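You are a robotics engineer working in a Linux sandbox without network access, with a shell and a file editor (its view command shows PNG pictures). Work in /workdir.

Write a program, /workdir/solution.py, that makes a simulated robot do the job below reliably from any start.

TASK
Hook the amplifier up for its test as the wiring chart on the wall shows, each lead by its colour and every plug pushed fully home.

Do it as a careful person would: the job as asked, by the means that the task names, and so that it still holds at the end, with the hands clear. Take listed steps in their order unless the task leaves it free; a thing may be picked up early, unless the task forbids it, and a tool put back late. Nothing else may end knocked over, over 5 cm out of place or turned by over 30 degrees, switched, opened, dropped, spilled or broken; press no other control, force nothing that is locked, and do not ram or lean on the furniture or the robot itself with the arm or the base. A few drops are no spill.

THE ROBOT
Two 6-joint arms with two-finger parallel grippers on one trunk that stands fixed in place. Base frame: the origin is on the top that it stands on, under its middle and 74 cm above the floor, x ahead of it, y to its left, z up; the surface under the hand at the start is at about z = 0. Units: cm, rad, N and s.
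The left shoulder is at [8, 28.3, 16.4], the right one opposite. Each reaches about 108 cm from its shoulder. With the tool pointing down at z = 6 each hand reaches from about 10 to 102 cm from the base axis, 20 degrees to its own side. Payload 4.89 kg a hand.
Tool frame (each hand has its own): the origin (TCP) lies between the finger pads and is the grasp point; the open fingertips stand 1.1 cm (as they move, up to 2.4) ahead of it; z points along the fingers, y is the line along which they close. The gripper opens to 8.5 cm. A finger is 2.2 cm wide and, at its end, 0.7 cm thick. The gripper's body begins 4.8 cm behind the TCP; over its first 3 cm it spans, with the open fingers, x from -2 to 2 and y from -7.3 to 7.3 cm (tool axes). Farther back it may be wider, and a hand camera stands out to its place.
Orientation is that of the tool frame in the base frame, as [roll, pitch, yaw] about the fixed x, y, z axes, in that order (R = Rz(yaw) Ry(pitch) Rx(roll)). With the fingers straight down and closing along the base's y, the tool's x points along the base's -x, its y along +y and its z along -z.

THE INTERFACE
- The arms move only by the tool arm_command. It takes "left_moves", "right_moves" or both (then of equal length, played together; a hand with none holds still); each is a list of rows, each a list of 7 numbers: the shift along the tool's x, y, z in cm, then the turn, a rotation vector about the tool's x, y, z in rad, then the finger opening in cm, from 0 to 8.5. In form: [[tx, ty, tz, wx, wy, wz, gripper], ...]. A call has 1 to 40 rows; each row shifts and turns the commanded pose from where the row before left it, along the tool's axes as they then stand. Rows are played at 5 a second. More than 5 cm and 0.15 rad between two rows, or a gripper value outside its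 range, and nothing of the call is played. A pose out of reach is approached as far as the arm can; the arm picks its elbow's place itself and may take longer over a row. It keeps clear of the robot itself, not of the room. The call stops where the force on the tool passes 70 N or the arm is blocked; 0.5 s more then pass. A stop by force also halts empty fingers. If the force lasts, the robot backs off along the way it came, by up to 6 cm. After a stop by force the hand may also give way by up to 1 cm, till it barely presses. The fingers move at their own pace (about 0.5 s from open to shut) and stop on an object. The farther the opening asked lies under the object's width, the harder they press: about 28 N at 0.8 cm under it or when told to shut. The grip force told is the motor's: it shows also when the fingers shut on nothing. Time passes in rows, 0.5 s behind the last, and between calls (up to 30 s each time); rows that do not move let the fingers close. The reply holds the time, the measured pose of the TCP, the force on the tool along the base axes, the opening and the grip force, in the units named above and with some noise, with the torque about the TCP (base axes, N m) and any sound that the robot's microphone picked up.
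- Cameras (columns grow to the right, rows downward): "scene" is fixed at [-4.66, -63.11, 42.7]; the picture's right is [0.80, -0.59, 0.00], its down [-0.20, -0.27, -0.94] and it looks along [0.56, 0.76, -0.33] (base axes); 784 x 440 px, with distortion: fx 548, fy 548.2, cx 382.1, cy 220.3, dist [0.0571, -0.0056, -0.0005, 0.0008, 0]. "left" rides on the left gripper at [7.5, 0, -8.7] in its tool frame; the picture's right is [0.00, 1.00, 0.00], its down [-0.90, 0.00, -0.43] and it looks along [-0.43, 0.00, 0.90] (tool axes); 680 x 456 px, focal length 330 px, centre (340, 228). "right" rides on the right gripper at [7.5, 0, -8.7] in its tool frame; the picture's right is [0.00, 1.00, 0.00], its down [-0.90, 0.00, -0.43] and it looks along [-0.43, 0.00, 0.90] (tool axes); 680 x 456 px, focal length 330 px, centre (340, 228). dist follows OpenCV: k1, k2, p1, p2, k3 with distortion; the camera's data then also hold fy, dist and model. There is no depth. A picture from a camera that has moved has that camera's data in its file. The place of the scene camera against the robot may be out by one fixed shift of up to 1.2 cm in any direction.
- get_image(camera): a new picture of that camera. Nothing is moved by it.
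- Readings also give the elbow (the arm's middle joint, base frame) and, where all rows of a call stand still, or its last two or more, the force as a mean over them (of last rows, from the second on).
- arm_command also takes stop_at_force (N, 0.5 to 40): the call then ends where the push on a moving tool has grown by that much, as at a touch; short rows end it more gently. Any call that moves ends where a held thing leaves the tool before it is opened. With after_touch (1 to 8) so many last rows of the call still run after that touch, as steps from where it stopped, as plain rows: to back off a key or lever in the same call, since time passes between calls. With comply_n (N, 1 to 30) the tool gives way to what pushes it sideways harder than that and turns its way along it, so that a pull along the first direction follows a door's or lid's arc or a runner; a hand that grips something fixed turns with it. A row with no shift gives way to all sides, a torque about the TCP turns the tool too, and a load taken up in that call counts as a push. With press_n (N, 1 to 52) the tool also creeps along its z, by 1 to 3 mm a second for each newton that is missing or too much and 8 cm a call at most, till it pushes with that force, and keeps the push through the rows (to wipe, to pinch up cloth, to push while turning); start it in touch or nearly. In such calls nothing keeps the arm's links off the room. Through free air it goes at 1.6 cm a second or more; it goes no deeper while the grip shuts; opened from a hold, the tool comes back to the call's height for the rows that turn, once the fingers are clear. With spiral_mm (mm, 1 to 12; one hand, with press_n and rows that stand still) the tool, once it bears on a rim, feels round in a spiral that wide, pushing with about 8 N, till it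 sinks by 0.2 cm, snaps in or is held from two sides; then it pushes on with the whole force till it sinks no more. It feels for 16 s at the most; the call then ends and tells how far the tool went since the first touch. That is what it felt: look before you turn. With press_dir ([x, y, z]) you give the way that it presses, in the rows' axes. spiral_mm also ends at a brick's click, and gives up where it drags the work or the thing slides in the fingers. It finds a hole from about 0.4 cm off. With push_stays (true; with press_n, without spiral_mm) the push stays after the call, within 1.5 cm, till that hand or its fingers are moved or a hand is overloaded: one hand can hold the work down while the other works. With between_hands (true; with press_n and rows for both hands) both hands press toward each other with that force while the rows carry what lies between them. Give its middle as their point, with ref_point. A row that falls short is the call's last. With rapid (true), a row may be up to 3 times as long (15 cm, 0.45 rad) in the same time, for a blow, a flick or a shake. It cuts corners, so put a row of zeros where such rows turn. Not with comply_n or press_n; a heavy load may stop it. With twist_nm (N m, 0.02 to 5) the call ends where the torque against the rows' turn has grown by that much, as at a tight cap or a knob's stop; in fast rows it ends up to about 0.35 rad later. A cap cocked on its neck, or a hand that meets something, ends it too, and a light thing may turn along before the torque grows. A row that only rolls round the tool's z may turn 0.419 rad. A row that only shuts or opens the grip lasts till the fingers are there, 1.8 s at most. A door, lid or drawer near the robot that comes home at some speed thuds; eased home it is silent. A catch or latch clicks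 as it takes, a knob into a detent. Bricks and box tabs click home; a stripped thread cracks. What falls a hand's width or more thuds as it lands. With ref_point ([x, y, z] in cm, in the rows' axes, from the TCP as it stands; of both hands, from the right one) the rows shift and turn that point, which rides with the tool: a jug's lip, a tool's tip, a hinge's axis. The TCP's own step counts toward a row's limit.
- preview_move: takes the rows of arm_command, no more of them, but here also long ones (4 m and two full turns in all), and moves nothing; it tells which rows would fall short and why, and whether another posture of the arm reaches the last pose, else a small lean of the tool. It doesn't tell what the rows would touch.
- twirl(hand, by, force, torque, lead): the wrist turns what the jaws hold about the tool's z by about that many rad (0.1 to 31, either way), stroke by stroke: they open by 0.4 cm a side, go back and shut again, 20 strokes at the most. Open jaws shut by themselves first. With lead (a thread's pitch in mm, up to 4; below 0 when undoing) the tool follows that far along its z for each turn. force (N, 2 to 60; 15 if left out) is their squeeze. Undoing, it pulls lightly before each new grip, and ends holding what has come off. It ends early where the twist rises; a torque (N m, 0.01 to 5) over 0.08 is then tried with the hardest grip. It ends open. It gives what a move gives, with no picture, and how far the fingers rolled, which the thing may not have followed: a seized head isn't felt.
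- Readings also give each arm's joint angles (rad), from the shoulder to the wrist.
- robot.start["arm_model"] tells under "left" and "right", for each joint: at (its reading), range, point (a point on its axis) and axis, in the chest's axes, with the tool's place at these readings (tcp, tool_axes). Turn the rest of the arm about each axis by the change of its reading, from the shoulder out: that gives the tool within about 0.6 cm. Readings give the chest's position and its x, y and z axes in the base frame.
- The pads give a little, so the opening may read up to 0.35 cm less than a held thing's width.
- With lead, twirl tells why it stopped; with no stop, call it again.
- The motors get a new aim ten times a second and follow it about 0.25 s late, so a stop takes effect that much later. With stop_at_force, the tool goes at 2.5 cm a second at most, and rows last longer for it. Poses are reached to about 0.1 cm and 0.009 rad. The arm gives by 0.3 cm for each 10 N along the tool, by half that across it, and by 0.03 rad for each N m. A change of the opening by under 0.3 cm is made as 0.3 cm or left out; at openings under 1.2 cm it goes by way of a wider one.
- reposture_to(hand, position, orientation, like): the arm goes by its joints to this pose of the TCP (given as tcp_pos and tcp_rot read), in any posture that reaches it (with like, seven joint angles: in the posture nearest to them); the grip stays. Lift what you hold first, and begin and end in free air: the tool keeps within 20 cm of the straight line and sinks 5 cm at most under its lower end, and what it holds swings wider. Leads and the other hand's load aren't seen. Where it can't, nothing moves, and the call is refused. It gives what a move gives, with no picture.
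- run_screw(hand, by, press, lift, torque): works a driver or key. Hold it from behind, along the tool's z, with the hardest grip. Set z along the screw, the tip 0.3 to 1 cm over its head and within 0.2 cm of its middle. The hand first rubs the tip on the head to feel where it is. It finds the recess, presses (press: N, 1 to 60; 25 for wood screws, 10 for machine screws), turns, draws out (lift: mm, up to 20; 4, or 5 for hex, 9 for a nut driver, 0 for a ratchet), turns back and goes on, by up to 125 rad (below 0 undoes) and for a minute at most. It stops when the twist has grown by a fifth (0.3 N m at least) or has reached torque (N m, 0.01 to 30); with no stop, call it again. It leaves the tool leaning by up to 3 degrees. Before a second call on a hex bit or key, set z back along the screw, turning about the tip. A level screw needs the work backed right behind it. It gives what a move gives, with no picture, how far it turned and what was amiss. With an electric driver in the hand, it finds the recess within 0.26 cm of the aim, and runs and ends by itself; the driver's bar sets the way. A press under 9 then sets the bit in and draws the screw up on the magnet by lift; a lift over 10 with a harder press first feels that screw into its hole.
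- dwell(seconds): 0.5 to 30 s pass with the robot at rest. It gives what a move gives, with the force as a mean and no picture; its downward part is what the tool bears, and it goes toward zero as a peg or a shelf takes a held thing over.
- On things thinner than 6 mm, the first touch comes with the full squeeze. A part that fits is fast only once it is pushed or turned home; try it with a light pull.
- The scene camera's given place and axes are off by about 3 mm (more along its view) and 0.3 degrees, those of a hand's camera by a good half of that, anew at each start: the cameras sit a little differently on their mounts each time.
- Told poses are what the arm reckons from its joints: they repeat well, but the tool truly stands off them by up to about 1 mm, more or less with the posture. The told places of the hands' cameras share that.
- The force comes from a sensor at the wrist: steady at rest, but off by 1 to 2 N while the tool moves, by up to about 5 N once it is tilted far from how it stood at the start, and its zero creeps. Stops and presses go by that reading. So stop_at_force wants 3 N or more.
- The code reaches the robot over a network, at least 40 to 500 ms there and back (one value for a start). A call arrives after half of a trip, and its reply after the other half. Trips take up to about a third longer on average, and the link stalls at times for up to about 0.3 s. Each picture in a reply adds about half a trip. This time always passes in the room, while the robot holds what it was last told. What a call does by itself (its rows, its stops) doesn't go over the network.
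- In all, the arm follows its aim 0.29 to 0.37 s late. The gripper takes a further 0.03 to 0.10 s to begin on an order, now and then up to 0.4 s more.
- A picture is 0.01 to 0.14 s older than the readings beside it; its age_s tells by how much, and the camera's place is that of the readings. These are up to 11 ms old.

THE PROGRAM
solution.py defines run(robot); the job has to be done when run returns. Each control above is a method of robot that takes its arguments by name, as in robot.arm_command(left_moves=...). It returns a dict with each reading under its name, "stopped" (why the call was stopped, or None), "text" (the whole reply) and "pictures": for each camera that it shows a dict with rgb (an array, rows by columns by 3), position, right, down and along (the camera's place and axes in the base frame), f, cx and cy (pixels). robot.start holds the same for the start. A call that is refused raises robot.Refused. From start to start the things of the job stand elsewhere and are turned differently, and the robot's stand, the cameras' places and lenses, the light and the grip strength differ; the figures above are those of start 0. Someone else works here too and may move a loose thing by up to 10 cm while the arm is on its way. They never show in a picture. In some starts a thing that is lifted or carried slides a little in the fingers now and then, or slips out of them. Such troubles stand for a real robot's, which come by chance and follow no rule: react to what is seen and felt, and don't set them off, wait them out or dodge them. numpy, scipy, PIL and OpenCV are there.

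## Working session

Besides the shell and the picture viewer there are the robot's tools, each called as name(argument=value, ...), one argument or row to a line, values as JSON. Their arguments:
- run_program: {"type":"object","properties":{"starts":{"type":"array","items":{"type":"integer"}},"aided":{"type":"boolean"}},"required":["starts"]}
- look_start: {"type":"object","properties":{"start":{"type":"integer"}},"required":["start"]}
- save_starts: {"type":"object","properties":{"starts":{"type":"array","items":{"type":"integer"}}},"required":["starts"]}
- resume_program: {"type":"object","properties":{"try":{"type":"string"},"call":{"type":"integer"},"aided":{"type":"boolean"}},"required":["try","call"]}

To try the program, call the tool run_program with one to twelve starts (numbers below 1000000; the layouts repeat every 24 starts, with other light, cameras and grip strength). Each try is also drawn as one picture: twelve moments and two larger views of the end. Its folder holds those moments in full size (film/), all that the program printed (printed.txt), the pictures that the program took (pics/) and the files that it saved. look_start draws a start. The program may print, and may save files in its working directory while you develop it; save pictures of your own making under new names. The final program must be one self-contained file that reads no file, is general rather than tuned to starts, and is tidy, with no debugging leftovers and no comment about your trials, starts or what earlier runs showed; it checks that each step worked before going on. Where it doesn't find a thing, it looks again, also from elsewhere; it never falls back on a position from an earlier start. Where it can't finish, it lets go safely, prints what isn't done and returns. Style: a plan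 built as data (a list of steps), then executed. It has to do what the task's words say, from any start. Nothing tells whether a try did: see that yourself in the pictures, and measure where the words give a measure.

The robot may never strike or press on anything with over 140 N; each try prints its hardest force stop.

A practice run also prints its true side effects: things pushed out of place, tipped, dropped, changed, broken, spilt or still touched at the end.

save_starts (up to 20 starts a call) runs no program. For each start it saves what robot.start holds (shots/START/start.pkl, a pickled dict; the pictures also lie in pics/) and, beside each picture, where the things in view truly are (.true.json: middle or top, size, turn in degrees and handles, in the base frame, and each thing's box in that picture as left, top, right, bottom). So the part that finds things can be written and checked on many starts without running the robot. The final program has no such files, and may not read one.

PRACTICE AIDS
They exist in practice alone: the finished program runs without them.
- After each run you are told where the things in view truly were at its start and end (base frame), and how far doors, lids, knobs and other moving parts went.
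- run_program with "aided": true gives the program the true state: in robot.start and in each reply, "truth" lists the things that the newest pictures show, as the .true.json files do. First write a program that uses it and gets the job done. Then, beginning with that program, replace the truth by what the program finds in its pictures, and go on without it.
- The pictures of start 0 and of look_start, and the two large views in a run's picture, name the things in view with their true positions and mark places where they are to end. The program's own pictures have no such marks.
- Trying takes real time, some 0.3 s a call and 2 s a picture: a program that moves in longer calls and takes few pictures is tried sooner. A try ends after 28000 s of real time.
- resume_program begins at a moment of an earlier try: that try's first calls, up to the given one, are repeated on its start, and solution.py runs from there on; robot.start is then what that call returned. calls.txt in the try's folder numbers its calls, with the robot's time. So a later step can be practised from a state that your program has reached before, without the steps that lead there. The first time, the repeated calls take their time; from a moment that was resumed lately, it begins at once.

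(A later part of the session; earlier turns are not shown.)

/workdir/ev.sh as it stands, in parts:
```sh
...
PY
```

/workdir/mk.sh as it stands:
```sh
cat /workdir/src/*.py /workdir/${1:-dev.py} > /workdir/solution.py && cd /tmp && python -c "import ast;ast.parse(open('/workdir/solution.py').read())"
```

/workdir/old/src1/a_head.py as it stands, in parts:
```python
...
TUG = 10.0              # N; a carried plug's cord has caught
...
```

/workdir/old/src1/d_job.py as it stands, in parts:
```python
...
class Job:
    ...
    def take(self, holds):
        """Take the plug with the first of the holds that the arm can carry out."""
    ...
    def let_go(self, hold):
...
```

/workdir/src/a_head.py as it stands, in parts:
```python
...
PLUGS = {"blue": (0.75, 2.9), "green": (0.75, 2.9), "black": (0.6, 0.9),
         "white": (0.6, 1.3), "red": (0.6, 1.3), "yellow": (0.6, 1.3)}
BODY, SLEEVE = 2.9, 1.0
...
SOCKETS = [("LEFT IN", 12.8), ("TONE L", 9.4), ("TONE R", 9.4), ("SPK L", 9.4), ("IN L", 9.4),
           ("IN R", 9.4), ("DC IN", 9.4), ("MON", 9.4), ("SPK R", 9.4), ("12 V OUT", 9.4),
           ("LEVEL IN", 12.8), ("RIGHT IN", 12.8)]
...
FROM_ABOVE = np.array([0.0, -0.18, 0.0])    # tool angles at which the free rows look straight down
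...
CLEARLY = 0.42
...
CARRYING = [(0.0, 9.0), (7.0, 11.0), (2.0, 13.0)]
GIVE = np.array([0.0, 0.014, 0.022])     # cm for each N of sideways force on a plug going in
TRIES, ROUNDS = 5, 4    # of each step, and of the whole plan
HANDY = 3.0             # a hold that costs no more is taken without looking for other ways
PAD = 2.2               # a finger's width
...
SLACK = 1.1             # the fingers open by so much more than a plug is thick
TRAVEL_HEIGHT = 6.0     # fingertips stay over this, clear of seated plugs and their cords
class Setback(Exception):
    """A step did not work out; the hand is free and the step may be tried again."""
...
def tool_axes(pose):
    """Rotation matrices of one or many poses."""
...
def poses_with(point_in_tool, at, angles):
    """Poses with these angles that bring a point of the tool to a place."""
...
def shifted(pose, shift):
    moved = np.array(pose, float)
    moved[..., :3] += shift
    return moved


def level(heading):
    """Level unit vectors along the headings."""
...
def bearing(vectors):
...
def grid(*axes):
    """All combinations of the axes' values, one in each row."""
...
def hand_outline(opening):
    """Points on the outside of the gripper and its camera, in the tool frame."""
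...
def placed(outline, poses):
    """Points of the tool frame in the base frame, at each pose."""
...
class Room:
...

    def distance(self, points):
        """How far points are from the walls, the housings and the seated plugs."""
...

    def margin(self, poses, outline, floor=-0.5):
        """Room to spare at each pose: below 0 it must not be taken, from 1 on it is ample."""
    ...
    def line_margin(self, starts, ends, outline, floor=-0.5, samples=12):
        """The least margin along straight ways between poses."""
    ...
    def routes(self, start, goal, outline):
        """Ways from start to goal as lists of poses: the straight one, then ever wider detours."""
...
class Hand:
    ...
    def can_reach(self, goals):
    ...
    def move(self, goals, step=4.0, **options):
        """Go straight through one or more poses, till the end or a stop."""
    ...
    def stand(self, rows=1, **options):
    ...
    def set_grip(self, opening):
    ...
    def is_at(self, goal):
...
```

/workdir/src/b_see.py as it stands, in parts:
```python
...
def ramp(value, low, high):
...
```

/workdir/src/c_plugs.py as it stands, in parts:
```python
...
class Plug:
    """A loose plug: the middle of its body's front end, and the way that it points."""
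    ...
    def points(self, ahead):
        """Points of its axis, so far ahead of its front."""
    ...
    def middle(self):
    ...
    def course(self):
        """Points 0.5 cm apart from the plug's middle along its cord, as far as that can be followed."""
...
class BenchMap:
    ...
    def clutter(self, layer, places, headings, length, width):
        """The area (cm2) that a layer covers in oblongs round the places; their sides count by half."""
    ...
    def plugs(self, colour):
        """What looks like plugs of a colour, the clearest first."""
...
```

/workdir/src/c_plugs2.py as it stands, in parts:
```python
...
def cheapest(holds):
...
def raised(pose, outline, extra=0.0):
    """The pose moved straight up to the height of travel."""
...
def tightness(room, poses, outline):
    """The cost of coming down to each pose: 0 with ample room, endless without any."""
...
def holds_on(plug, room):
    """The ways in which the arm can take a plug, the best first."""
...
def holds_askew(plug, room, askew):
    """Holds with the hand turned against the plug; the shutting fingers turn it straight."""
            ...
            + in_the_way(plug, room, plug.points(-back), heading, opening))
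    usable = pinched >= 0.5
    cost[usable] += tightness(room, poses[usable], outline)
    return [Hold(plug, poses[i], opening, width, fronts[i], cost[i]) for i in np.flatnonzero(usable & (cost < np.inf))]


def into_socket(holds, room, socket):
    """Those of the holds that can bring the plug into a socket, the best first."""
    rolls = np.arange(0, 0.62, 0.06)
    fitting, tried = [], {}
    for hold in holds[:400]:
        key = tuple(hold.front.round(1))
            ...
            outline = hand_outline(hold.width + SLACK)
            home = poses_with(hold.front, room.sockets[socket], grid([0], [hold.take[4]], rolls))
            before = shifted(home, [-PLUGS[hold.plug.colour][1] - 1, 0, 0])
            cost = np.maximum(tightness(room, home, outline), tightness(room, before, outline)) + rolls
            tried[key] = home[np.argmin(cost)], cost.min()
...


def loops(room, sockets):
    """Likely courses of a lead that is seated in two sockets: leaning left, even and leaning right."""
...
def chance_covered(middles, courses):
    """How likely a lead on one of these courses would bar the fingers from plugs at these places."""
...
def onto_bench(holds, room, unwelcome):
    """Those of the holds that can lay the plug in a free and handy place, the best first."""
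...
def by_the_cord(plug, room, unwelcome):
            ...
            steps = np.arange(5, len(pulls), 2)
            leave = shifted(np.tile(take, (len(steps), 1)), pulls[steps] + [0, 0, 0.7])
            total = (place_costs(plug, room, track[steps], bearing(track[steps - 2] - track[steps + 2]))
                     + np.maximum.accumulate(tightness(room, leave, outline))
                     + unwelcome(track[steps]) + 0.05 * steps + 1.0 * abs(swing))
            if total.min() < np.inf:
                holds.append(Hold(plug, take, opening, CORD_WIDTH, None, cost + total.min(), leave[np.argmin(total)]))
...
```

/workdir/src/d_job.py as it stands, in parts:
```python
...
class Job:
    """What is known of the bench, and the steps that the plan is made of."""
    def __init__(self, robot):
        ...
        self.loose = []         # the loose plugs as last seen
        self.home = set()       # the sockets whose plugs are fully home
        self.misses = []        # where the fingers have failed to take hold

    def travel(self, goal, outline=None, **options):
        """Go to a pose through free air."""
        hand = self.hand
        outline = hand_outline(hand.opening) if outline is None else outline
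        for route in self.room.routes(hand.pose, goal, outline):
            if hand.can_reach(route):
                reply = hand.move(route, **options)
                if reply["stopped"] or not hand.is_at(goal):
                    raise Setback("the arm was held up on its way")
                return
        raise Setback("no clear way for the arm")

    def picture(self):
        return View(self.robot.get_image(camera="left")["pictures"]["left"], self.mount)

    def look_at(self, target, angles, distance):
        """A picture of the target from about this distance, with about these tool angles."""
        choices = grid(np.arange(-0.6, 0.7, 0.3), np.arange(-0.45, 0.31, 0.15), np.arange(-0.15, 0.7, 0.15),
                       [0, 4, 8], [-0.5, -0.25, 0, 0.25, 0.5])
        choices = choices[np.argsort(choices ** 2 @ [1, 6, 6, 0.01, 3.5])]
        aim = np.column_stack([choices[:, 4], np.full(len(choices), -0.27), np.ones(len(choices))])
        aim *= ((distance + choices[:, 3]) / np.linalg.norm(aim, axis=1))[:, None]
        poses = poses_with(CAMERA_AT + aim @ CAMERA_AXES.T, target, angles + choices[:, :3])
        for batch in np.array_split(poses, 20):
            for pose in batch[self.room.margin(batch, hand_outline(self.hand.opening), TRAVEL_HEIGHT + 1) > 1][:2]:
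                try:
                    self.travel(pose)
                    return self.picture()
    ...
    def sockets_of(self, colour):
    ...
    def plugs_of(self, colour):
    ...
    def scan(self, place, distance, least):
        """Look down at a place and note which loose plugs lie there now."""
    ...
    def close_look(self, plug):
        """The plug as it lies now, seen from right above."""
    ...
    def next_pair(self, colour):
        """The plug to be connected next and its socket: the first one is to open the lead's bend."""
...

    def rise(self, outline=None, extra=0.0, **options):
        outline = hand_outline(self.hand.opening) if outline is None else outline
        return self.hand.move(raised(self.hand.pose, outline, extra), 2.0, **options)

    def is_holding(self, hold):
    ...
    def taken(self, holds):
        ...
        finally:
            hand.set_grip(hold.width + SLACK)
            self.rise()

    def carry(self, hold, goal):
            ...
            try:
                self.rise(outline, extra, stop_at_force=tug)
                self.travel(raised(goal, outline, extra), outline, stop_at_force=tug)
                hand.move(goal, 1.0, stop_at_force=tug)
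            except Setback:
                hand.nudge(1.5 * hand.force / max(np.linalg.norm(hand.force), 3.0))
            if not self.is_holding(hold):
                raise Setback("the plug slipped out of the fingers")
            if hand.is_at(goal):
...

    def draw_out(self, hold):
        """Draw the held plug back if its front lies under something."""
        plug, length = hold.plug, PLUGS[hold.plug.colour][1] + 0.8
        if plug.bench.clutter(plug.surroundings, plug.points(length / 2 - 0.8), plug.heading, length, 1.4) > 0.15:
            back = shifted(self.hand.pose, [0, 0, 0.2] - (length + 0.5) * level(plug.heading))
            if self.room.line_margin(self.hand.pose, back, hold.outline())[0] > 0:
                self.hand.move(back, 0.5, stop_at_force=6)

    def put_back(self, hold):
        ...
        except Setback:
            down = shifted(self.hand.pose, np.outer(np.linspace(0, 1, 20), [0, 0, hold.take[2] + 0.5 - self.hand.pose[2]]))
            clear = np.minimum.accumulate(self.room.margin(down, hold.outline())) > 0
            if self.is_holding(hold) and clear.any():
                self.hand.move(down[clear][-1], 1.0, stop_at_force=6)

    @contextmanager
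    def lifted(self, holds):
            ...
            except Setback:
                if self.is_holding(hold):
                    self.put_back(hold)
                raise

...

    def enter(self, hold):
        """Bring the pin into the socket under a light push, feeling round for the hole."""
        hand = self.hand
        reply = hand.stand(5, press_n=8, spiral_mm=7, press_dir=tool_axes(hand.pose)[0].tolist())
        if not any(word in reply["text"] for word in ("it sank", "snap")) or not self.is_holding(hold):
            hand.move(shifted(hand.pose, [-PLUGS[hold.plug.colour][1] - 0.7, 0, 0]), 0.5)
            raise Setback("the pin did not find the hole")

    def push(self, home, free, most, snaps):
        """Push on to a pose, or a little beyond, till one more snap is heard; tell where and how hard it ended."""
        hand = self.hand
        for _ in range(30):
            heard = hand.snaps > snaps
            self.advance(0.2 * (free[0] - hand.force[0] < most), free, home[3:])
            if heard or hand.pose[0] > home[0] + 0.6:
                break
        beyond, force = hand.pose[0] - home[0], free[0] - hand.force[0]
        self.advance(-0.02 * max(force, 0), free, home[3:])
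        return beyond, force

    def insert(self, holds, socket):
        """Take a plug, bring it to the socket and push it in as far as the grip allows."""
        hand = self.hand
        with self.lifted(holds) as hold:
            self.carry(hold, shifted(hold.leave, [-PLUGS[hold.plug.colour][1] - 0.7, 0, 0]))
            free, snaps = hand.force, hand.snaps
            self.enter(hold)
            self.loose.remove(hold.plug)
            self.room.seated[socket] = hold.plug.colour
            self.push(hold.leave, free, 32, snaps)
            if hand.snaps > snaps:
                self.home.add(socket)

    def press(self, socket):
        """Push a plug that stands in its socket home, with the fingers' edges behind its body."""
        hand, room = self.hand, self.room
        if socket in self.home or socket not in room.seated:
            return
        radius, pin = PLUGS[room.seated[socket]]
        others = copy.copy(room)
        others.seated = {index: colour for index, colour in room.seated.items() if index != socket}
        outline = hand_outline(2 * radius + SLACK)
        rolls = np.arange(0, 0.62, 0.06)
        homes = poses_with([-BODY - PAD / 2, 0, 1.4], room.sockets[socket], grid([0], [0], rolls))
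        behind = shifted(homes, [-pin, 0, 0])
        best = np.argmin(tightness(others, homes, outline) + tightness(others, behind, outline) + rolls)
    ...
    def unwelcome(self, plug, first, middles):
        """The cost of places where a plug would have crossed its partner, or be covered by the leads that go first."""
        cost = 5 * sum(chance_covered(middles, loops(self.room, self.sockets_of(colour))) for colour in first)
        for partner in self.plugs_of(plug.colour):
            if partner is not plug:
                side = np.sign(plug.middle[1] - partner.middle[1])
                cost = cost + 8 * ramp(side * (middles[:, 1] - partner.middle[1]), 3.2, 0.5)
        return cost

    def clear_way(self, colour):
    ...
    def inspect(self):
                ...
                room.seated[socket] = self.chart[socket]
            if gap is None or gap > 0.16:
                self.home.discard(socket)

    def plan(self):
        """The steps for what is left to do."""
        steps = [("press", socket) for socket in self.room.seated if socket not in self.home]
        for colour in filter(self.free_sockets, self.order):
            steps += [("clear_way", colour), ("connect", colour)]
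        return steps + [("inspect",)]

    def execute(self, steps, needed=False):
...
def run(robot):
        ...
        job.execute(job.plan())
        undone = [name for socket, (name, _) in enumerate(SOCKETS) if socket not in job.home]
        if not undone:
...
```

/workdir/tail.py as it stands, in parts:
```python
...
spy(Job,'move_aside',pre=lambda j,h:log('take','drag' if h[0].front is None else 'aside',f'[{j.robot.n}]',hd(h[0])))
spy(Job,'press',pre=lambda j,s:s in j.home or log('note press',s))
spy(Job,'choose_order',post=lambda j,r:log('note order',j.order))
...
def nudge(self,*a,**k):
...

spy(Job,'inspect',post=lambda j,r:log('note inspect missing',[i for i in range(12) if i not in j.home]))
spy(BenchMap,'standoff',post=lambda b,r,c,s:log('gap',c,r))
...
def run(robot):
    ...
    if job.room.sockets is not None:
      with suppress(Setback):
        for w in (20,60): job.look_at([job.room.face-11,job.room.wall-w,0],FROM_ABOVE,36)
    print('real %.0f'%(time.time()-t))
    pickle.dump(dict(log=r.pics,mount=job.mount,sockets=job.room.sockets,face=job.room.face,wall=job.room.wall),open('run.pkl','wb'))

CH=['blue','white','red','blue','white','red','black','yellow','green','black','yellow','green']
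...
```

View /workdir/v/t.png

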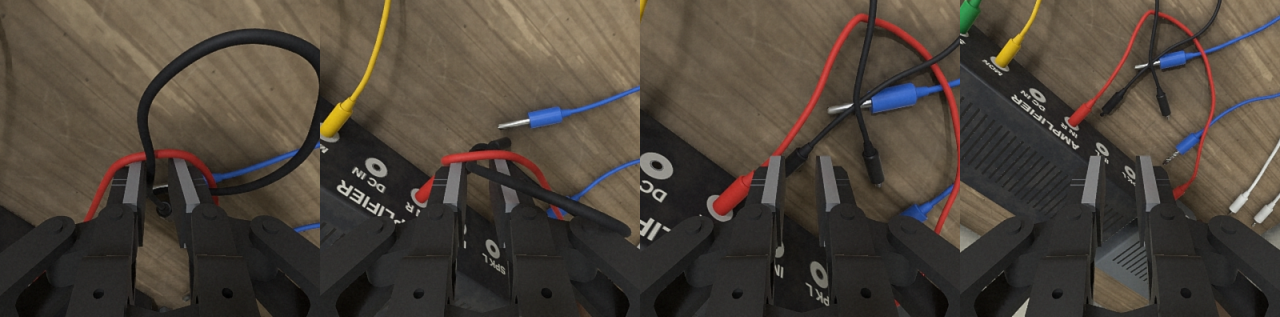

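```bash
cd /workdir; cp -r src old/src_014; python - <<'E'
import re
def sub(f,a,b):
    s=open(f).read(); assert s.count(a)==1,(f,a,s.count(a)); open(f,'w').write(s.replace(a,b))
A,C2,D='src/a_head.py','src/c_plugs2.py','src/d_job.py'
sub(A,'''    moved = np.array(pose, float)
    moved[..., :3] += shift
    return moved
''','''    return np.asarray(pose, float) + np.concatenate([shift, np.zeros_like(shift)], -1)
''')
sub(A,'''GIVE = np''','''TUG = 12.0              # N at which the empty hand stops once there are leads that can catch it
GIVE = np''')
sub(A,'''    def distance(self, points):''','''    def without(self, socket):
        """The room as it would be with that socket empty."""
        room = copy.copy(self)
        room.seated = {index: colour for index, colour in self.seated.items() if index != socket}
        return room

    def distance(self, points):''')
sub(C2,'''    usable = pinched >= 0.5
''','''    tip_swing = (back + PLUGS[plug.colour][1]) * (np.cos(heading) - np.cos(plug.heading))
    usable = (pinched >= 0.5) & (tip_swing < max(room.face - 0.2 - plug.points(PLUGS[plug.colour][1])[0], 0.01))
''')
sub(C2,'''            leave = shifted(np.tile(take, (len(steps), 1)), pulls[steps] + [0, 0, 0.7])
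''','''            leave = shifted(take, pulls[steps] + [0, 0, 0.7])
            met = plug.bench.clutter(plug.surroundings, course[index] + pulls, away + swing, 0.6, 2.2)
''')
sub(C2,'''                     + np.maximum.accumulate(tightness(room, leave, outline))
''','''                     + np.maximum.accumulate(tightness(room, leave, outline))
                     + 2.5 * np.cumsum(np.maximum(met - 0.25, 0))[steps]
''')
sub(D,'''        self.home = set()       # the sockets whose plugs are fully home
''','''        self.home = set()       # the sockets whose plugs have snapped home
        self.doubtful = set()   # the sockets whose plugs do not look so
''')
sub(D,'''    def travel(self, goal, outline=None, **options):
        """Go to a pose through free air."""
        hand = self.hand
        outline = hand_outline(hand.opening) if outline is None else outline
        for route in self.room.routes(hand.pose, goal, outline):
            if hand.can_reach(route):
                reply = hand.move(route, **options)
                if reply["stopped"] or not hand.is_at(goal):
                    raise Setback("the arm was held up on its way")
                return
        raise Setback("no clear way for the arm")
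''','''    def travel(self, goal, outline=None, **options):
        """Go to a pose through free air."""
        hand = self.hand
        outline = hand_outline(hand.opening) if outline is None else outline
        if self.room.seated:
            options.setdefault("stop_at_force", TUG)
        for route in self.room.routes(hand.pose, goal, outline):
            if hand.can_reach(route):
                if hand.move(route, **options)["stopped"]:
                    self.give_way(outline)
                if not hand.is_at(goal):
                    raise Setback("the arm was held up on its way")
                return
        raise Setback("no clear way for the arm")

    def edge(self, shift, outline, step=1.0):
        """Move gently by a shift, or by as much of it as there is room for."""
        way = shifted(self.hand.pose, np.outer(np.linspace(0, 1, 20), shift))
        spare = np.minimum.accumulate(self.room.margin(way, outline))
        self.hand.move(way[spare >= min(spare[0], 0)][-1], step, stop_at_force=6)

    def give_way(self, outline):
        """Follow a cord's pull a little and sink, so that it goes slack and falls off the hand."""
        hand = self.hand
        high = placed(outline, hand.pose)[:, 2].min() - TRAVEL_HEIGHT - 0.5
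        self.edge(3.5 * level(bearing(hand.force)) - [0, 0, np.clip(high, 0, 6)], outline)
''')
sub(D,'''    def rise(self, outline=None, extra=0.0, **options):
        outline = hand_outline(self.hand.opening) if outline is None else outline
        return self.hand.move(raised(self.hand.pose, outline, extra), 2.0, **options)
''','''    def let_go(self, opening):
        """Open the fingers and rise to the height of travel, with no cord hanging on."""
        hand, outline = self.hand, hand_outline(opening)
        hand.set_grip(opening)
        for _ in range(3):
            if not hand.move(raised(hand.pose, outline), 2.0, stop_at_force=6)["stopped"]:
                break
            self.give_way(outline)
''')
sub(D,'''            hand.set_grip(hold.width + SLACK)
            self.rise()
''','''            self.let_go(hold.width + SLACK)
''')
sub(D,'''            try:
                self.rise(outline, extra, stop_at_force=tug)
                self.travel(raised(goal, outline, extra), outline, stop_at_force=tug)
                hand.move(goal, 1.0, stop_at_force=tug)
            except Setback:
                hand.nudge(1.5 * hand.force / max(np.linalg.norm(hand.force), 3.0))
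''','''            with suppress(Setback):
                hand.move(raised(hand.pose, outline, extra), 2.0, stop_at_force=tug)
                self.travel(raised(goal, outline, extra), outline, stop_at_force=tug)
                hand.move(goal, 1.0, stop_at_force=tug)
''')
sub(D,'''        plug, length = hold.plug, PLUGS[hold.plug.colour][1] + 0.8
        if plug.bench.clutter(plug.surroundings, plug.points(length / 2 - 0.8), plug.heading, length, 1.4) > 0.15:
            back = shifted(self.hand.pose, [0, 0, 0.2] - (length + 0.5) * level(plug.heading))
            if self.room.line_margin(self.hand.pose, back, hold.outline())[0] > 0:
                self.hand.move(back, 0.5, stop_at_force=6)
''','''        plug, pin = hold.plug, PLUGS[hold.plug.colour][1]
        if plug.bench.clutter(plug.surroundings, plug.points(pin / 2), plug.heading, pin + 1.6, 2.8) > 0.25:
            self.edge([0, 0, 0.2] - (pin + 1.3) * level(plug.heading), hold.outline(), 0.5)
''')
sub(D,'''            down = shifted(self.hand.pose, np.outer(np.linspace(0, 1, 20), [0, 0, hold.take[2] + 0.5 - self.hand.pose[2]]))
            clear = np.minimum.accumulate(self.room.margin(down, hold.outline())) > 0
            if self.is_holding(hold) and clear.any():
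                self.hand.move(down[clear][-1], 1.0, stop_at_force=6)
''','''            if self.is_holding(hold):
                self.edge([0, 0, hold.take[2] + 0.5 - self.hand.pose[2]], hold.outline())
''')
s=open(D).read()
i=s.index('    def enter(self, hold):'); j=s.index('    # Leads\n')
s=s[:i]+'''    def enter(self, hold):
        """Bring the pin into the socket under a light push; if it meets the rim, feel round for the hole."""
        hand, pin = self.hand, PLUGS[hold.plug.colour][1]
        inside, ahead = hold.leave[0] - 0.6 * pin, tool_axes(hand.pose)[0].tolist()
        hand.stand(int(8 + 3 * pin), press_n=7, press_dir=ahead)
        entered = hand.pose[0] > inside
        if not entered:
            text = hand.stand(5, press_n=8, spiral_mm=7, press_dir=ahead)["text"]
            entered = hand.pose[0] > inside or "it sank" in text or "snap" in text
        if not entered or not self.is_holding(hold):
            hand.move(shifted(hand.pose, [-pin - 0.7, 0, 0]), 0.5)
            raise Setback("the pin did not find the hole")

    def push(self, home, free, most, snaps):
        """Push on to a pose, or a little beyond, till one more snap is heard; tell how hard it ended."""
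        hand, stalled = self.hand, 0
        for _ in range(45):
            heard, hard = hand.snaps > snaps, free[0] - hand.force[0] > most
            self.advance(0.0 if hard else 0.2, free, home[3:])
            stalled += hard
            if heard or stalled > 8 or hand.pose[0] > home[0] + 0.6:
                break
        force = free[0] - hand.force[0]
        self.advance(-0.02 * max(force, 0), free, home[3:])
        return force

    def insert(self, holds, socket):
        """Take a plug, bring it to the socket and push it in as far as the grip allows."""
        hand = self.hand
        with self.lifted(holds) as hold:
            self.carry(hold, shifted(hold.leave, [-PLUGS[hold.plug.colour][1] - 0.7, 0, 0]))
            free, snaps = hand.force, hand.snaps
            self.enter(hold)
            self.loose.remove(hold.plug)
            self.room.seated[socket] = hold.plug.colour
            self.push(hold.leave, free, 30, snaps)
            if hand.snaps > snaps:
                self.home.add(socket)

    def press(self, socket):
        """Push a plug that may not be home yet, with the fingers' edges behind its body."""
        hand, room = self.hand, self.room
        if socket not in room.seated or socket in self.home - self.doubtful:
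            return
        radius, pin = PLUGS[room.seated[socket]]
        others, outline = room.without(socket), hand_outline(2 * radius + SLACK)
        homes = poses_with([-BODY - PAD / 2, 0, 1.4], room.sockets[socket], grid([0], [0], ROLLS))
        behind = shifted(homes, [-pin, 0, 0])
        best = np.argmin(tightness(others, homes, outline) + tightness(others, behind, outline) + ROLLS)
        hand.grip = 2 * radius + SLACK
        self.travel(raised(behind[best], outline))
        try:
            hand.move(behind[best], 0.5, stop_at_force=6)
            if not hand.is_at(behind[best]):
                raise Setback("something is in the fingers' way")
            hand.set_grip(0.85)
            snaps = hand.snaps
            force = self.push(homes[best], hand.force, 46, snaps)
        finally:
            self.let_go(2 * radius + SLACK)
        self.doubtful.discard(socket)
        if hand.snaps > snaps:
            self.home.add(socket)
        elif force < 20:
            self.home.discard(socket)
            del room.seated[socket]
        elif socket not in self.home:
            self.unplug(socket)

    def unplug(self, socket):
        """Pull out a plug that will not go home, and lay it on the bench for a new try."""
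        hand, others, colour = self.hand, self.room.without(socket), self.room.seated[socket]
        radius, pin = PLUGS[colour]
        place = others.sockets[socket] * [1, 1, 0] + [-pin - 6, 0, radius]
        plug = Plug(colour, place, 0.0, 1.0, self.scan(place - [4, 0, 0], 26, CLEARLY))
        holds = into_socket(holds_askew(plug, others, 0.0), others, socket)[:1]
        laid = onto_bench(holds, others, partial(self.unwelcome, plug, []))
        if not laid:
            raise Setback(f"the plug sticks in {SOCKETS[socket][0]}")
        with self.taken([replace(laid[0], take=holds[0].leave)]) as hold:
            out = shifted(hold.take, [-pin - 1.5, 0, 0])
            hand.move(out, 0.2, stop_at_force=30)
            if not hand.is_at(out) or not self.is_holding(hold):
                raise Setback(f"the plug sticks in {SOCKETS[socket][0]}")
            del self.room.seated[socket]
            self.put_back(replace(hold, take=hold.leave))

'''+s[j:]
open(D,'w').write(s)
sub(A,'''HANDY = 3.0 ''','''ROLLS = np.arange(0, 0.62, 0.06)        # about a plug's axis, to keep the wrist off the side wall
HANDY = 3.0 ''')
sub(C2,'''    rolls = np.arange(0, 0.62, 0.06)
    fitting, tried = [], {}
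    for hold in holds[:400]:''','''    fitting, tried = [], {}
    for hold in cheapest(holds)[:400]:''')
sub(C2,"[hold.take[4]], rolls))","[hold.take[4]], ROLLS))")
sub(C2,"outline)) + rolls","outline)) + ROLLS")
sub(D,'''        """The cost of places where a plug would have crossed its partner, or be covered by the leads that go first."""
        cost = 5 * sum(chance_covered(middles, loops(self.room, self.sockets_of(colour))) for colour in first)
        for partner in self.plugs_of(plug.colour):
            if partner is not plug:
                side = np.sign(plug.middle[1] - partner.middle[1])
                cost = cost + 8 * ramp(side * (middles[:, 1] - partner.middle[1]), 3.2, 0.5)
        return cost
''','''        """The cost of a plug's places: under leads that go first, past its partner, its cord on other plugs."""
        cost = 5 * sum(chance_covered(middles, loops(self.room, self.sockets_of(colour))) for colour in first)
        behind = np.arange(2.0, 12.0)[:, None]
        cords = middles[:, None] - behind * [1, 0, 0] + (plug.middle - middles[:, None]) * (behind / 16) ** 2
        for other in self.loose:
            if other is not plug:
                cost = cost + 4 * ramp(np.linalg.norm(cords - other.middle, axis=-1).min(1), 2.6, 1.8)
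            if other is not plug and other.colour == plug.colour:
                side = np.sign(plug.middle[1] - other.middle[1])
                cost = cost + 8 * ramp(side * (middles[:, 1] - other.middle[1]), 3.2, 0.5)
        return cost
''')
sub(D,'''                self.home.discard(socket)

    def plan(self):
        """The steps for what is left to do."""
        steps = [("press", socket) for socket in self.room.seated if socket not in self.home]
        for colour in filter(self.free_sockets, self.order):
            steps += [("clear_way", colour), ("connect", colour)]
        return steps + [("inspect",)]
''','''                self.doubtful.add(socket)

    def plan(self):
        """The steps for what is left to do."""
        steps = []
        for colour in filter(self.free_sockets, self.order):
            steps += [("clear_way", colour), ("connect", colour)]
        return steps + [("inspect",)] + [("press", socket) for socket in range(len(SOCKETS))]
''')
sub(D,"if socket not in job.home]","if socket not in job.home - job.doubtful]")
sub(D,'''            if gap is None or gap > 0.16:
                self.doubtful.add(socket)
''','''            if socket in self.home and (gap is None or gap > 0.16):
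                self.doubtful.add(socket)
''')
s=open('dev.py').read()
s=s.replace("pre=lambda j,s:s in j.home or log('note press',s))","pre=lambda j,s:s in j.home-j.doubtful or s not in j.room.seated or log('note press',s))\nspy(Job,'unplug',pre=lambda j,s:log('note UNPLUG',s,j.robot.n))\nspy(Job,'give_way',pre=lambda j,s:log('note giveway',j.robot.n))")
s=s.replace("if i not in j.home]","if i not in j.home-j.doubtful]")
open('dev.py','w').write(s)
E
cat > exp.py <<'E'
def run(robot):
    job=resumed(robot,'014_start15',range(12)); job.home=set(range(12))-{3}; r=job.robot
    job.execute([('press',3)]); print(job.room.seated.keys(),job.home)
    job.execute(job.plan()); print(job.home,job.doubtful)
    for w in (20,): job.look_at([job.room.face-11,job.room.wall-w,0],FROM_ABOVE,36)
    pickle.dump(dict(log=r.pics,mount=job.mount,sockets=job.room.sockets,face=job.room.face,wall=job.room.wall),open('run.pkl','wb'))
E
cat dev.py res.py exp.py > tail.py; sh mk.sh tail.py; grep -n -B3 "^note press 3" runs/014_start15/log.txt | head -5 | cut -c1-150
```

```text
771-prof blue -1.06:8:1,2 -1.04:13:1,3 -0.98:17:1,2 -0.78:18:0,2 -0.63:17:-2,-1 -0.48:18:-0,-1 -0.34:22:-2,1 -0.25:24:-1,2 -0.18:29:1,3 -0.12:32:0,1 0
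772-  [796] t=1160 (5) n=1  [39.82 27.48  5.74] F [0.1, 1.0, 0.2] o 2.64  left_mean force: [-0.06, 0.51, 0.37]
773-  [797] t=1161 (3) n=2  [40.2  27.57  9.38] F [0.0, 0.0, -0.5] o 2.64 
774:note press 3
--
```

resume_program(
  try="014_start15",
  call=797,
)

```text
start 15: the program ran to its end; ended at 1515 s after 174 calls; force stops 11, the hardest at 111 N; side effects: none; picture: runs/016_start15/film.png
truly, at the start (base frame, cm): blue patch lead middle [24.0, 29.2, 0.3]; blue plug middle [35.9, 32.0, 0.8], turned 92.0 degrees; blue plug middle [36.0, 27.2, 0.8], turned 92.0 degrees; white patch lead middle [25.3, 43.9, 0.3]; white plug middle [35.1, 49.6, 0.6], turned 108.0 degrees; white plug middle [36.6, 45.1, 0.6], turned 108.0 degrees; red patch lead middle [23.4, 11.9, 0.4]; red plug middle [34.2, 13.6, 0.6], turned 86.0 degrees; red plug middle [34.8, 9.1, 0.6], turned 86.0 degrees; black patch lead middle [26.7, 18.9, 0.4]; black plug middle [37.5, 22.0, 0.6], turned 94.0 degrees; black plug middle [37.8, 17.3, 0.6], turned 94.0 degrees; yellow patch lead middle [23.2, -24.2, 0.3]; yellow plug middle [31.1, -15.9, 0.6], turned 124.0 degrees; yellow plug middle [33.8, -19.9, 0.6], turned 124.0 degrees; green patch lead middle [19.9, -7.0, 0.3]
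truly, at the end (base frame, cm): blue patch lead middle [29.7, 29.1, 1.1]; blue plug middle [37.7, 23.0, 0.8], turned 42.0 degrees; blue plug middle [42.0, 27.5, 4.0], turned 90.0 degrees; white patch lead middle [25.3, 43.9, 0.3]; white plug middle [35.1, 49.6, 0.6], turned 108.0 degrees; white plug middle [36.6, 45.1, 0.6], turned 108.0 degrees; red patch lead middle [37.6, 25.6, 3.2]; red plug middle [41.2, 34.3, 4.0], turned 90.0 degrees; red plug middle [41.1, 17.9, 4.0], turned 91.0 degrees; black patch lead middle [30.1, 0.0, 1.8]; black plug middle [35.1, 9.4, 1.0], turned 148.0 degrees; yellow patch lead middle [31.3, -2.7, 1.7]; yellow plug middle [41.2, 8.3, 4.0], turned 91.0 degrees; green patch lead middle [32.2, -9.3, 2.2]; green plug middle [42.0, 3.5, 4.0], turned 90.0 degrees; supply leaflet middle [60.0, -72.5, 22.1], turned -90.0 degrees
dict_keys([0, 1, 2, 4, 5, 6, 7, 8, 9, 10, 11]) {0, 1, 2, 4, 5, 6, 7, 8, 9, 10, 11}
{2, 3, 5, 7, 8, 9, 10, 11} set()
```

```bash
cd /workdir; cat > exp.py <<'E'
def run(robot):
    job=resumed(robot,'014_start22',[]); r=job.robot
    real=Job.push
    for colour in ('green','red'):
        Job.push=lambda *a:0
        plug,s=job.next_pair(colour); plug=job.close_look(plug)
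        job.insert(into_socket(holds_on(plug,job.room),job.room,s),s)
        Job.push=real
        job.execute([('unplug',s)] if s not in job.home else []); print(job.room.seated,job.home)
        job.execute([('connect',colour)]); print(job.room.seated,job.home)
    pickle.dump(dict(log=r.pics,mount=job.mount,sockets=job.room.sockets,face=job.room.face,wall=job.room.wall),open('run.pkl','wb'))
E
cat dev.py res.py exp.py > tail.py; sh mk.sh tail.py
```

```text
(no output)
```

resume_program(
  try="014_start22",
  call=44,
)

```text
start 22: the program ran to its end; ended at 454 s after 218 calls; force stops 0; side effects: none; picture: runs/017_start22/film.png
truly, at the start (base frame, cm): blue patch lead middle [24.7, 35.2, 0.3]; blue plug middle [35.9, 40.1, 0.8], turned 102.0 degrees; blue plug middle [36.9, 35.5, 0.8], turned 102.0 degrees; white patch lead middle [21.3, 55.3, 0.3]; white plug middle [32.9, 54.1, 0.6], turned 64.0 degrees; white plug middle [30.8, 49.8, 0.6], turned 64.0 degrees; red patch lead middle [20.6, 13.3, 0.5]; red plug middle [32.0, 14.7, 0.6], turned 92.0 degrees; red plug middle [31.3, 10.7, 0.6], turned 85.0 degrees; black patch lead middle [22.2, 17.2, 0.3]; black plug middle [29.8, 24.8, 0.6], turned 121.0 degrees; black plug middle [33.2, 20.9, 0.6], turned 119.0 degrees; yellow patch lead middle [22.5, -4.0, 0.5]; yellow plug middle [32.9, -8.5, 0.6], turned 59.0 degrees; yellow plug middle [30.4, -12.2, 0.6], turned 56.0 degrees; green patch lead middle [22.1, -1.4, 0.4]
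truly, at the end (base frame, cm): blue patch lead middle [24.8, 35.1, 0.3]; blue plug middle [36.9, 35.4, 0.8], turned 102.0 degrees; white patch lead middle [21.3, 55.3, 0.3]; red patch lead middle [31.8, 31.0, 3.1]; red plug middle [41.2, 22.9, 4.0], turned 89.0 degrees; red plug middle [41.2, 39.3, 4.0], turned 91.0 degrees; black patch lead middle [22.1, 17.3, 0.3]; black plug middle [29.8, 24.8, 0.6], turned 121.0 degrees; black plug middle [33.2, 20.9, 0.6], turned 119.0 degrees; yellow patch lead middle [25.7, -3.1, 0.4]; yellow plug middle [31.9, -13.9, 0.6], turned 29.0 degrees; yellow plug middle [29.3, -12.0, 0.6], turned 39.0 degrees; green patch lead middle [32.3, -4.0, 2.0]; green plug middle [42.0, 8.5, 4.0], turned 90.0 degrees; green plug middle [42.0, -17.3, 4.0], turned 90.0 degrees; supply leaflet middle [60.0, -67.5, 22.1], turned -90.0 degrees
{} set()
{8: 'green', 11: 'green'} {8, 11}
{8: 'green', 11: 'green'} {8, 11}
{8: 'green', 11: 'green', 5: 'red', 2: 'red'} {8, 2, 11, 5}
```

```bash
cd /workdir; sh ev.sh 017_start22; grep -E "press_n|^prof" runs/017_start22/log.txt | sed 's/left_mean force: \[[^]]*\]//' | cut -c1-220; sh mk.sh
```

```text
## 017_start22
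8@6 UNPLUG 8 18 8@39 11@67 2@94 sp UNPLUG 2 107 
  drag@128 red(30.5,39.5,10;0.41) c8.6/1.10 [-50 -11 0.][22.4 28 ][28.2 21.1] 5@143 sp press 5 2@197 sp
  [16] t=71 (7) n=16 {'press_n': 7} [38.21  8.5   5.87] F [-6.3, 0.1, 1.0] o 1.48  
  [49] t=130 (6) n=16 {'press_n': 7} [38.22  8.45  5.85] F [-5.7, 1.2, 1.6] o 1.48  
prof green -1.53:6:-0,0 -1.26:6:-2,0 -1.14:6:-2,1 -1.00:10:0,2 -0.93:14:1,0 -0.88:17:-1,0 -0.82:21:-0,1 -0.50:18:-2,-0 -0.31:18:-0,0 -0.07:17:-1,0 0.18:16*:-1,0 0.20:22:-1,0 0.19:6:-3,-5 tilt 0.26 0.01
  [77] t=177 (7) n=16 {'press_n': 7} [ 38.32 -17.28   5.9 ] F [-5.0, -1.8, 2.4] o 1.48  
prof green -1.32:4:-2,1 -1.10:4:-2,0 -1.01:7:-2,-0 -0.94:11:0,2 -0.85:13:-2,0 -0.64:15:-2,-1 -0.51:14:-3,-0 -0.28:15:-0,-0 -0.07:14:1,0 0.16:13*:1,-0 0.19:16:-1,0 0.19:8:-2,-1 tilt 0.25 0.01
  [104] t=234 (5) n=11 {'press_n': 7} [39.28 39.26  6.02] F [-5.8, 1.2, 0.9] o 1.16  
  [105] t=241 (12) n=5 {'press_n': 8, 'spiral_mm': 7} [39.71 39.28  5.98] F [-0.4, -1.1, -0.3] o 1.16 stopped in row 5 (left hand): it sank and bears again, or is held from two sides; the comm  the left tool went since t
  [153] t=348 (4) n=11 {'press_n': 7} [39.08 22.86  6.04] F [-4.8, 0.7, 2.2] o 1.16  
  [154] t=354 (8) n=5 {'press_n': 8, 'spiral_mm': 7} [39.45 22.9   6.17] F [0.1, -0.9, -1.0] o 1.16 stopped in row 5 (left hand): it sank and bears again, or is held from two sides; the comm  the left tool went since the
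prof red -0.61:6:1,0 -0.61:13:0,3 -0.55:16:-0,0 -0.55:20:-0,-1 -0.52:28:-1,1 -0.52:34:1,4 -0.52:34:0,0 -0.52:33:0,-2 -0.51:33:-0,-2 -0.51:33:0,-2 -0.51:34:0,0 -0.51:34:0,0 -0.51:34:1,0 -0.51:34:0,-2 -0.51:34:-3,0 -0.50:9
prof red -1.10:-0:0,-0 -0.86:-0:0,-1 -0.65:0:-0,-1 -0.61:3:1,0 -0.54:7:0,-0 -0.48:12:-2,2 -0.47:19:-1,2 -0.46:24:-0,0 -0.44:28:-1,3 -0.25:30:2,3 0.13:22*:2,2 0.15:28:2,2 0.11:11:0,-1 tilt 0.00 0.02
  [208] t=439 (3) n=11 {'press_n': 7} [38.28 39.24  6.03] F [-8.8, -0.4, 0.0] o 1.16  
  [209] t=444 (8) n=5 {'press_n': 8, 'spiral_mm': 7} [39.08 39.22  6.3 ] F [0.0, -0.4, -0.8] o 1.16 stopped in row 5 (left hand): it sank and bears again, or is held from two sides; the comm  the left tool went since the
prof red -0.61:8:-2,1 -0.54:13:0,3 -0.46:16:-1,2 -0.23:14:-1,-0 -0.07:16*:0,0 -0.05:21:0,2 -0.09:8:0,-2 tilt 0.17 0.02
```

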